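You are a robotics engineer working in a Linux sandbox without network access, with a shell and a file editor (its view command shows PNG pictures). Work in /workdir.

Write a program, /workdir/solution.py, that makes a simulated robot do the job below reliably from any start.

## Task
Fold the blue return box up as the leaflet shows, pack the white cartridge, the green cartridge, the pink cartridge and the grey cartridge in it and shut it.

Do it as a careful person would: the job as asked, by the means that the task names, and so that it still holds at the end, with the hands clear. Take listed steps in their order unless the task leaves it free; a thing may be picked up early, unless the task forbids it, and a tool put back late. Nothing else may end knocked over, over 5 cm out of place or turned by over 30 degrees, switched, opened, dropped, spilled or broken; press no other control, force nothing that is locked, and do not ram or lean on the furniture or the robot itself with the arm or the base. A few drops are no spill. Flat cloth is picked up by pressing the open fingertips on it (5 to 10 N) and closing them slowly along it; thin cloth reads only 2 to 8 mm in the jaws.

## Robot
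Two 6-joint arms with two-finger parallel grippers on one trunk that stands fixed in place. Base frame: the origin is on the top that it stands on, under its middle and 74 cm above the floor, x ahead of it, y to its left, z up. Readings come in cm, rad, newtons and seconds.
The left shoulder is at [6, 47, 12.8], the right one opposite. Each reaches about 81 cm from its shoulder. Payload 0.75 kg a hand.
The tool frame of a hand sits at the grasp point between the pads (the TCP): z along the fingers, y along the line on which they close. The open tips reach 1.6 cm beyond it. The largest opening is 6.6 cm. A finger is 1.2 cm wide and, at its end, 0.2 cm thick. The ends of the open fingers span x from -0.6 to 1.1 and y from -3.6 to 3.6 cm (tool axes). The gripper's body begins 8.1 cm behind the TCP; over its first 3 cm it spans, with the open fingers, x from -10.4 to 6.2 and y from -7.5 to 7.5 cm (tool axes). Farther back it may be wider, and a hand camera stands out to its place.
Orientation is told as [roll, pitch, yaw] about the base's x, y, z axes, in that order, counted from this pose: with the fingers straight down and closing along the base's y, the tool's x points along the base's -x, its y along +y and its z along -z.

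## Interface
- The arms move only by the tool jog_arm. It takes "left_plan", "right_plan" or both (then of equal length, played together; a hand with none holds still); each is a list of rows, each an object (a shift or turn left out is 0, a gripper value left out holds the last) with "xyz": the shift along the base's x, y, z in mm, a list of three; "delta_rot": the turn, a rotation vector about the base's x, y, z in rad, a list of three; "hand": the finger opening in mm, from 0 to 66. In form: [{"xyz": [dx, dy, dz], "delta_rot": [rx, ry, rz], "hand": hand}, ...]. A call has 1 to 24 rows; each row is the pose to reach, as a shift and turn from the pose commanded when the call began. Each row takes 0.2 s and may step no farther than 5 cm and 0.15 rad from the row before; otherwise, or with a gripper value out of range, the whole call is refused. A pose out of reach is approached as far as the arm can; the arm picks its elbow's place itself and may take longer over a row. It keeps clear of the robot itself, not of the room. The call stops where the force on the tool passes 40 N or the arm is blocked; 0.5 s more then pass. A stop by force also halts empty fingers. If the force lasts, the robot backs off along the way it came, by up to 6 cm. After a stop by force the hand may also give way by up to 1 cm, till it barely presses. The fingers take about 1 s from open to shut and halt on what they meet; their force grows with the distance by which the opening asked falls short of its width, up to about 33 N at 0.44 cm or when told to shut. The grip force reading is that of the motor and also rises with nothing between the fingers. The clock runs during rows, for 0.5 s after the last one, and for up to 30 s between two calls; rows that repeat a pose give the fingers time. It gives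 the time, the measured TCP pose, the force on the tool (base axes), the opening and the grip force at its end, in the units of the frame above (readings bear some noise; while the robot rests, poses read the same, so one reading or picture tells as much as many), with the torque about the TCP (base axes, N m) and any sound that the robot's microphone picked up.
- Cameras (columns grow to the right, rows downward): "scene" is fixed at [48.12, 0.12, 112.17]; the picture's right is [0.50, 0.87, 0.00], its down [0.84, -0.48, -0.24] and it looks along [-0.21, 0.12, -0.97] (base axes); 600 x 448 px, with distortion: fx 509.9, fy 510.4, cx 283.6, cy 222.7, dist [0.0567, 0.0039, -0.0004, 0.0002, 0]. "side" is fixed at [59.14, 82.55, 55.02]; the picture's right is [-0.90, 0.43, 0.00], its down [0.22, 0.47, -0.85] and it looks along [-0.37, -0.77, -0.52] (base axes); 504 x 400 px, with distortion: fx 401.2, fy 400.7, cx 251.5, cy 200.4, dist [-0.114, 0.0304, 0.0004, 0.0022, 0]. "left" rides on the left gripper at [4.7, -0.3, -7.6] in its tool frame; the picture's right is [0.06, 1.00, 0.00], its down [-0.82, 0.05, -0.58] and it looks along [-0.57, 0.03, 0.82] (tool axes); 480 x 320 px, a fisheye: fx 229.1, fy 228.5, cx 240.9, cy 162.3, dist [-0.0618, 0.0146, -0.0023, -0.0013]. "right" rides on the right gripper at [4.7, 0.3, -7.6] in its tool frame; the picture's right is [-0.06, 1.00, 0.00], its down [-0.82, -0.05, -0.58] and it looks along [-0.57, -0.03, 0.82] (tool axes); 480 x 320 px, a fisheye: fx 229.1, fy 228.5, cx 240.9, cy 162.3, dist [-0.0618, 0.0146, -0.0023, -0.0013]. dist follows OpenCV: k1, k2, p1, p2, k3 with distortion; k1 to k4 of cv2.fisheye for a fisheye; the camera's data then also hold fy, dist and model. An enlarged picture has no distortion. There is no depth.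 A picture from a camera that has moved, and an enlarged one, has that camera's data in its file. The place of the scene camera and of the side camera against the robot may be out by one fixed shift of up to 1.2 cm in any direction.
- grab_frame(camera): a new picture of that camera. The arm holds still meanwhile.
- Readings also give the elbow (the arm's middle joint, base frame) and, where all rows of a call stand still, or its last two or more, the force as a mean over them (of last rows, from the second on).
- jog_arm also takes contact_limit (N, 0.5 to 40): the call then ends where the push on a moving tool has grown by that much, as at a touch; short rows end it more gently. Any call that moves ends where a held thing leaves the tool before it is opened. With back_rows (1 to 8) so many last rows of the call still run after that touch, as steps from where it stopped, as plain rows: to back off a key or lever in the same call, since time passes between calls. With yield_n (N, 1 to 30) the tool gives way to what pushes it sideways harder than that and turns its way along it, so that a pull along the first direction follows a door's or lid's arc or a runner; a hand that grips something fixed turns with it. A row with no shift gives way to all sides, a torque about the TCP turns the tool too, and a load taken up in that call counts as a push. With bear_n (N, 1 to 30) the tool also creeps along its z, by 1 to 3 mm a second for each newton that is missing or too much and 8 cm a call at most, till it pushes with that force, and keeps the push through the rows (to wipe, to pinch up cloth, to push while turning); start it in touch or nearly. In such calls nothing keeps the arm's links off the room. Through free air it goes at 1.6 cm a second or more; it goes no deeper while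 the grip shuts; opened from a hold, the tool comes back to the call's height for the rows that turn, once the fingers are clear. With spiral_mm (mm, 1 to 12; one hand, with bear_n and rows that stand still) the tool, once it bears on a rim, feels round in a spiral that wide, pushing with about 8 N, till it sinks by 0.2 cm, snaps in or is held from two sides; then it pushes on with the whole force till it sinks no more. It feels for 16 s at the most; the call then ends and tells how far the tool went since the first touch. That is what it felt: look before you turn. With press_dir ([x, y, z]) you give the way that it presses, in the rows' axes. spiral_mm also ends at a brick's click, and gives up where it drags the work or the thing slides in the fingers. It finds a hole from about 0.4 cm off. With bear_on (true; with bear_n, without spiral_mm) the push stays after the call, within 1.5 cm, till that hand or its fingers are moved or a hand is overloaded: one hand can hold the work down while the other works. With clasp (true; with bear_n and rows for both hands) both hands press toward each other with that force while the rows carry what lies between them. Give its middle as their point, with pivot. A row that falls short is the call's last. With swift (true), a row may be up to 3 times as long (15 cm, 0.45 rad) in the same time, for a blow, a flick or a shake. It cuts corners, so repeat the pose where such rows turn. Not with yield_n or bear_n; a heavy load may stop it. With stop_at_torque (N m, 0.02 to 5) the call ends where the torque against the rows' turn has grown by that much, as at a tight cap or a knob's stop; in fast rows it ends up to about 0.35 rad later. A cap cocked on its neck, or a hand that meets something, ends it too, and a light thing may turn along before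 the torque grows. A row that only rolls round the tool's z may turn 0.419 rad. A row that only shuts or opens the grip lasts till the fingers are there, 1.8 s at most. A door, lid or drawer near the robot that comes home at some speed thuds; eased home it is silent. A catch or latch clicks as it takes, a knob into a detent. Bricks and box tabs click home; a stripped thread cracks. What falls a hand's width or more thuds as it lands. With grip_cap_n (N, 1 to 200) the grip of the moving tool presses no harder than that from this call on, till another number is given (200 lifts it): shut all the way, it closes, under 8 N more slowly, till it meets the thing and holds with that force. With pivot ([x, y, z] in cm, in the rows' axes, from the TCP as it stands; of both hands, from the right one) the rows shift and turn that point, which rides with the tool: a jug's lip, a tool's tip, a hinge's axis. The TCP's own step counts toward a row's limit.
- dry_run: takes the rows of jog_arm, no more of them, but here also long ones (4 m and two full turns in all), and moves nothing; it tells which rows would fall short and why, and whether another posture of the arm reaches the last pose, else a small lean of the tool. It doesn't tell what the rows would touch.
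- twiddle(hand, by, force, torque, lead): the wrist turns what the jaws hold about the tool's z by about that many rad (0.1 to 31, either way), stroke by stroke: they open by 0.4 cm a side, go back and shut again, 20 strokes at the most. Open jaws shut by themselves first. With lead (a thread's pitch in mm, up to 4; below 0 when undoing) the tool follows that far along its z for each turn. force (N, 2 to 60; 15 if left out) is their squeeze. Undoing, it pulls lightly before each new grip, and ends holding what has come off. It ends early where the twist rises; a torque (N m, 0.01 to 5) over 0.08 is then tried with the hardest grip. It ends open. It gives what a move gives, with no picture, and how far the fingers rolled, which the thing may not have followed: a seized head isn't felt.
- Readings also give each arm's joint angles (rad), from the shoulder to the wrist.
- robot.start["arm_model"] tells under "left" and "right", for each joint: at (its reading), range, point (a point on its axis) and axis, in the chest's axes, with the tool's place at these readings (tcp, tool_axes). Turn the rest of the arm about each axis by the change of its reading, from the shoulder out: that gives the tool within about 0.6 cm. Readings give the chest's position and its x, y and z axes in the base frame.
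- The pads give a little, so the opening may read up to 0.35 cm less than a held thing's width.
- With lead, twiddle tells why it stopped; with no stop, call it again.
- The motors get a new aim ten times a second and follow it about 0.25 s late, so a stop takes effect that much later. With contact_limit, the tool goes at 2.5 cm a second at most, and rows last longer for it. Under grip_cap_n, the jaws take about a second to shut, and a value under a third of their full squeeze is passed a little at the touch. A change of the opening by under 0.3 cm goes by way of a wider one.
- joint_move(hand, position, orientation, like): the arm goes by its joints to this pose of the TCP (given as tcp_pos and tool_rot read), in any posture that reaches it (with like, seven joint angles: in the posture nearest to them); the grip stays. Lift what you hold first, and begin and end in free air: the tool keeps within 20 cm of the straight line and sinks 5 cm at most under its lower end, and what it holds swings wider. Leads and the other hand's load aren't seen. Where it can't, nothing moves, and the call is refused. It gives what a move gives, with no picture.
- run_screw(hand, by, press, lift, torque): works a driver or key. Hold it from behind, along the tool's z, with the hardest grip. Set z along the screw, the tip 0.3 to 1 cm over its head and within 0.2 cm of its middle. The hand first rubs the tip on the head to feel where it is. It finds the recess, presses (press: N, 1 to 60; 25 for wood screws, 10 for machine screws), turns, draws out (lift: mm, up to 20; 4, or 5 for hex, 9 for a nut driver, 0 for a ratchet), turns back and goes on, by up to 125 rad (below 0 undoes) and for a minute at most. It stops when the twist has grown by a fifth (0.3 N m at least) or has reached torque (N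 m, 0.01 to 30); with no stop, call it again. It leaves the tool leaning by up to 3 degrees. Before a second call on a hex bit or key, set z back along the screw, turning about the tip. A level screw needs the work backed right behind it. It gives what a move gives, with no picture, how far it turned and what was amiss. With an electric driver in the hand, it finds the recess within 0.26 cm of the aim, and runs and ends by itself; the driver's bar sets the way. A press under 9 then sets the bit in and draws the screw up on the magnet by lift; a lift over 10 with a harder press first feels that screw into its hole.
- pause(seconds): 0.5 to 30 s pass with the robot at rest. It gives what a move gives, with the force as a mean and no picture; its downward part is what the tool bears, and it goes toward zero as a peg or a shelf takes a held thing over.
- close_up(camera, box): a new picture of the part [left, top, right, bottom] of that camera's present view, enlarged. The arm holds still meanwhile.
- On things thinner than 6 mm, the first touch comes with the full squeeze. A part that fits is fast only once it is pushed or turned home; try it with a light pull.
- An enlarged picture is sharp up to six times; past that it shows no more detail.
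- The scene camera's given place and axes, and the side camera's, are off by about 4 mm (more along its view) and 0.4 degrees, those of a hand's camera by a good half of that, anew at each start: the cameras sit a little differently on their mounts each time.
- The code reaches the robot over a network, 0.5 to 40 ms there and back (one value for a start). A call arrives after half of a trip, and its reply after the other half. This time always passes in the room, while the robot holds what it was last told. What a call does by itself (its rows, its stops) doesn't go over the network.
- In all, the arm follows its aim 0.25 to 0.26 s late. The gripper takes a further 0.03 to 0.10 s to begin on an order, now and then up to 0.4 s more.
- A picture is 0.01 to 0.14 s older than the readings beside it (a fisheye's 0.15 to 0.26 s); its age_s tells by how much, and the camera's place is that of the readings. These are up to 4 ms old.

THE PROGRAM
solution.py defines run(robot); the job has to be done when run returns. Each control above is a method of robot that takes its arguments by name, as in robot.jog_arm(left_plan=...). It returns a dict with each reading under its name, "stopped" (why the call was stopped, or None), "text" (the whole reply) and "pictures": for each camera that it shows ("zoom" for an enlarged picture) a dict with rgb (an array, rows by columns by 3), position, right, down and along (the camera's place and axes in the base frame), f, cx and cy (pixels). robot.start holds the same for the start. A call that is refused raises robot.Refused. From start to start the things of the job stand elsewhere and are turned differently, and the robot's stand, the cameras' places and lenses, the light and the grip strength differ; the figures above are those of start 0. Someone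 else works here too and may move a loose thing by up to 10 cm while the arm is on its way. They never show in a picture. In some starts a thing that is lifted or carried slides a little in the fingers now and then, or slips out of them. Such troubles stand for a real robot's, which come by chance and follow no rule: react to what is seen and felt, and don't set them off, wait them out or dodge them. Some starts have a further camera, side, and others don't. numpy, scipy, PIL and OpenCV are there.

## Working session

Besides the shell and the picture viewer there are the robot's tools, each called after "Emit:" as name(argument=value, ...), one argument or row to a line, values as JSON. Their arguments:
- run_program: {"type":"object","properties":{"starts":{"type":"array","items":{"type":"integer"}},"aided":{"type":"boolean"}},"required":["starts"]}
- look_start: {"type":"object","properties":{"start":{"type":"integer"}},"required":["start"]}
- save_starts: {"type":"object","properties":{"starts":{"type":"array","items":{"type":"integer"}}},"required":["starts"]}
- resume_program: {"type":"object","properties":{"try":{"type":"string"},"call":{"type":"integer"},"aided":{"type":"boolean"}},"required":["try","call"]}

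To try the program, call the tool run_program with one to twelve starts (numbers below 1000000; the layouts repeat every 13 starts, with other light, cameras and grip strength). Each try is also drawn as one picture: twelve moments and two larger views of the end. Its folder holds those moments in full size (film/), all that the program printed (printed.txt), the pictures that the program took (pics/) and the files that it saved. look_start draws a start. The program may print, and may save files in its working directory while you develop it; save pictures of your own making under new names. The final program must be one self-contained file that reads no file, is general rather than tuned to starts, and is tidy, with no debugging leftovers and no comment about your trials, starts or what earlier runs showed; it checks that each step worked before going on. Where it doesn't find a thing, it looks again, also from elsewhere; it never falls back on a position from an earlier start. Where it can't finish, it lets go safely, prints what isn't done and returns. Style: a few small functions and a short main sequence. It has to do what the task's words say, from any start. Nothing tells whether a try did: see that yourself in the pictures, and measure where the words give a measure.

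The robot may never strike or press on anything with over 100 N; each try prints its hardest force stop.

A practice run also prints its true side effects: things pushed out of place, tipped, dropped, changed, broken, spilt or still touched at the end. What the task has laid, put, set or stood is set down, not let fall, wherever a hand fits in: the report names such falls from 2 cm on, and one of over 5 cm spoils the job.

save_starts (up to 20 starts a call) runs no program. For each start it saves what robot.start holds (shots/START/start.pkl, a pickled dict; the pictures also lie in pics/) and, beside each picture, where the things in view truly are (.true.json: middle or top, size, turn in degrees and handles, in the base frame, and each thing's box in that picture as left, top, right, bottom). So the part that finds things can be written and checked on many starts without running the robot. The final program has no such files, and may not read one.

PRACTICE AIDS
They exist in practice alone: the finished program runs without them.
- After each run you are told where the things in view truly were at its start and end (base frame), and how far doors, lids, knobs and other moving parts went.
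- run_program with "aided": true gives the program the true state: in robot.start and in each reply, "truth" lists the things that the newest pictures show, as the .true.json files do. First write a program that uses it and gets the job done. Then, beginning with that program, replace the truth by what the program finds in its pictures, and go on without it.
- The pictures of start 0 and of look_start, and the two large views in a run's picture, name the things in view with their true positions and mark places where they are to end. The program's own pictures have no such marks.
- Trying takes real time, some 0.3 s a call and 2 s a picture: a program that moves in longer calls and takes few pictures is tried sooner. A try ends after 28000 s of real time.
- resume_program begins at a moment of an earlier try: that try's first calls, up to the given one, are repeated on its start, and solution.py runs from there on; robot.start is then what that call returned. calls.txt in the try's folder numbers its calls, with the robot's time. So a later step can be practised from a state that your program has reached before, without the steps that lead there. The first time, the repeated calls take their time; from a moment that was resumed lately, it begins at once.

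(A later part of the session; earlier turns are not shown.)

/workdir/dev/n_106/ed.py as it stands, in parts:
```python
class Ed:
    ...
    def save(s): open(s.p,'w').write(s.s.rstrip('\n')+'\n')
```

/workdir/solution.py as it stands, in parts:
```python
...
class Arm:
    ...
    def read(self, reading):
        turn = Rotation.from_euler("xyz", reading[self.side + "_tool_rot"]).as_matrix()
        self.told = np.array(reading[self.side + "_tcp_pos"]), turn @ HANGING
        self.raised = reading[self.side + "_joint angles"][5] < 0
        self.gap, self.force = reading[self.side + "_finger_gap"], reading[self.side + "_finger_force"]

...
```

View /workdir/runs/106_start100/film.png

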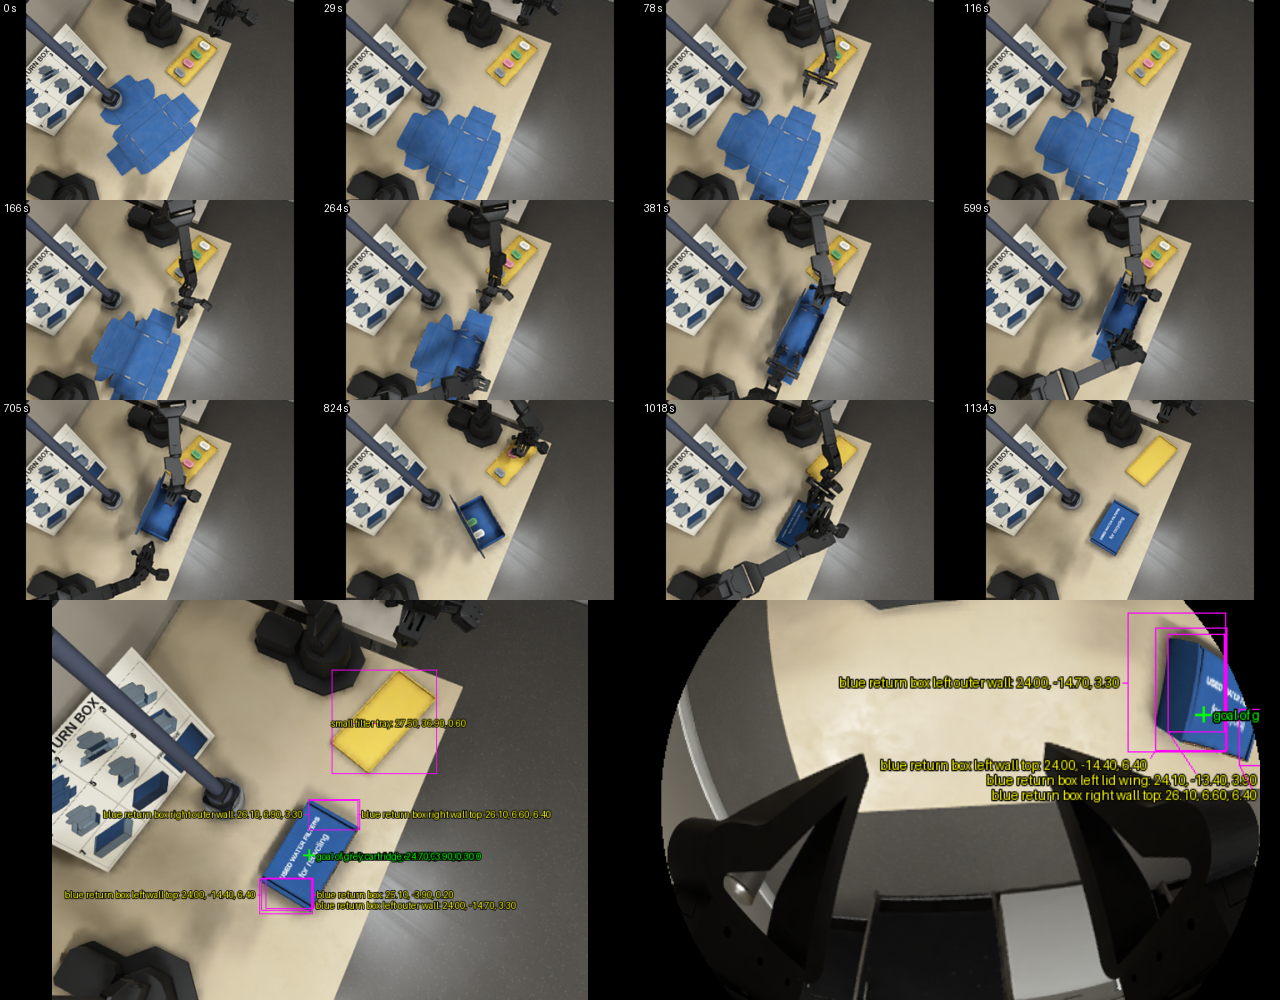

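```bash
cd /workdir; ls runs/106_start100/pics | tail -8; python3 - <<'E'
from PIL import Image, ImageDraw
import glob
W,H=320,240
M=Image.new('RGB',(W*4,H*6))
for k,s in enumerate(range(100,112)):
    d=f'runs/106_start{s}'
    z=sorted(glob.glob(d+'/pics/*zoom*.png'),key=lambda f:int(f.split('/')[-1].split('_')[0]))[-1]
    r=sorted(glob.glob(d+'/pics/*right*.png'),key=lambda f:int(f.split('/')[-1].split('_')[0]))[-1]
    a=Image.open(sorted(glob.glob(d+'/film/*'))[-1]).convert('RGB').crop((200,120,520,360)).resize((W,H)); b=Image.open(r).convert('RGB').resize((W,H))
    ImageDraw.Draw(a).text((4,4),str(s),fill='red')
    M.paste(a,((k%2)*2*W,(k//2)*H)); M.paste(b,((k%2)*2*W+W,(k//2)*H))
M.save('view/ends106.png')
E
for s in $(seq 100 111); do echo "$s: $(cat runs/106_start$s/printed.txt | tr '\n' ' ') thuds: $(grep -c thud runs/106_start$s/calls.txt)"; done; head -3 runs/106_start100/calls.txt | cut -c1-200
```

```text
826_right.json
826_right.png
827_zoom.json
827_zoom.png
831_zoom.json
831_zoom.png
833_right.json
833_right.png
100: Trying again: the cartridge is no longer where it was.  thuds: 0
101:  thuds: 0
102: Trying again: the cartridge is no longer where it was.  thuds: 0
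103: Trying again: the wing is not pinched against the lid.  thuds: 0
104:  thuds: 0
105: Trying again: the flat box did not slide to its place.  thuds: 0
106:  thuds: 0
107: Trying again: the flat box did not slide to its place.  thuds: 0
108: Trying again: the flat box did not slide to its place.  thuds: 0
109: Trying again: the flat box did not slide to its place.  thuds: 0
110:  thuds: 0
111:  thuds: 0
1 0.1 s grab_frame
2 2.9 s joint_move
3 4.3 s joint_move
```

View /workdir/view/ends106.png

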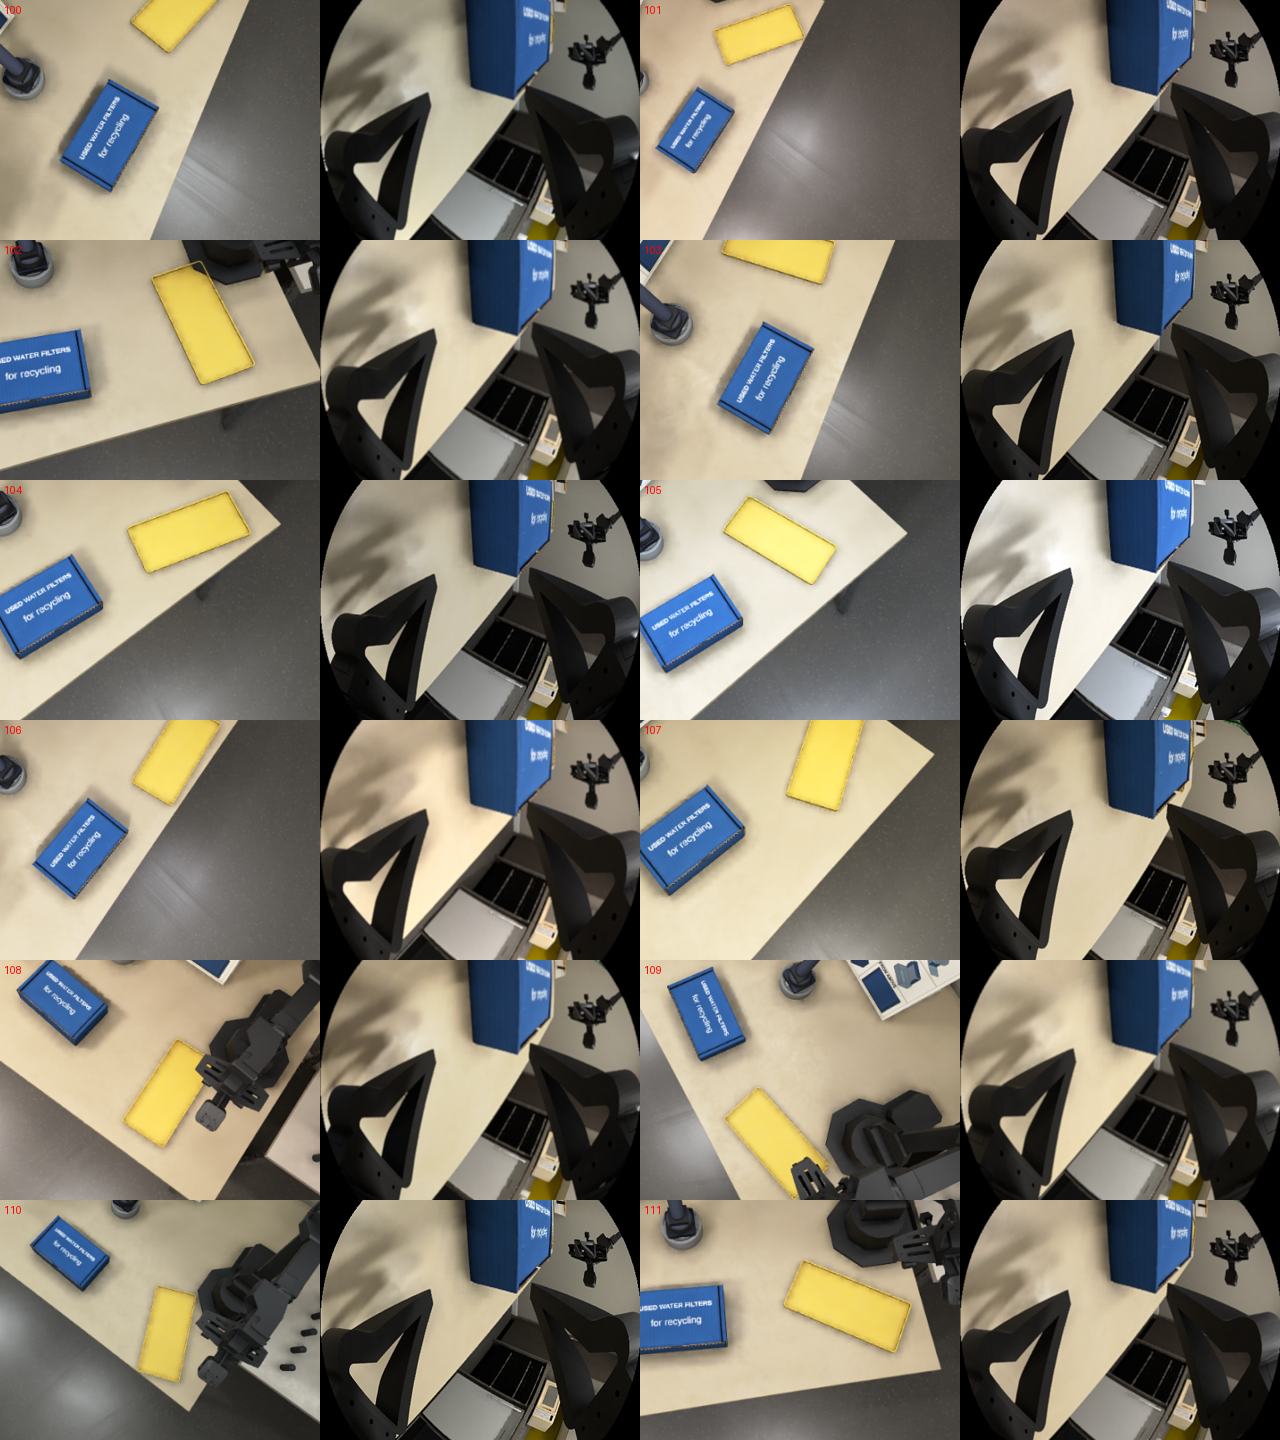

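```bash
cd /workdir; cmp solution.py runs/106_start100/solution.py && cmp solution.py runs/106_start111/solution.py && echo "solution.py is the tested file"; grep -n "open(\|pickle\|truth\|DEBUG\|imwrite\|\.save(" solution.py; echo "--- prints"; grep -n "print(" solution.py; echo "--- comments"; grep -n "#" solution.py | grep -v -- "-----" | cut -c1-170; echo "--- unused names"; python3 - <<'E'
import ast,re
s=open('solution.py').read(); t=ast.parse(s)
names=[n.name for n in ast.walk(t) if isinstance(n,(ast.FunctionDef,ast.ClassDef))]+[a.asname or a.name for n in t.body if isinstance(n,(ast.Import,ast.ImportFrom)) for a in n.names]
print([n for n in names if len(re.findall(r'\b'+n+r'\b',s))<2])
E
```

```text
solution.py is the tested file
--- prints
643:            print(f"Trying again: {trouble}.")
1219:            print(f"Trying again: {trouble}.")
1386:        print(f"Stopped: {trouble}. Not done: {', '.join(steps)}.")
--- comments
18:GIVE = 6e-5  # how far an arm gives, per newton and squared reach
118:        self.errors = np.zeros(15)  # six joints' offsets, the shift of its foot, the shift and turn of its camera
514:SEEN = 45  # the least support for a box that is really there
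634:END = {LEFT: 1, RIGHT: -1}  # the end of the box, along u, at which each hand works
733:HOME = Box(27.2, -18.3, 90)  # here the lid rises clear of the mast, and the left flap lies clear of the tray
775:    ahead[2] += np.clip(.4 * ahead[2], -3, 4)  # the card turns a little less than the fingertips do
834:WALL = {1: "back", -1: "front"}  # by their side along v
922:    skew = np.interp(dip, [55, 90], [0, .16]) * box.V  # keeps the forearm off the upright lid
963:    under = 22.2, 3.3, 34  # a flat flap's edge would stick on the pad, so it is raised before the finger slides under it
1044:        bot.grip(side, 0, 12)  # leaning, the jaws press the wall's foot to the ears and leave its top free to sink
--- unused names
['run', '__call__']
```

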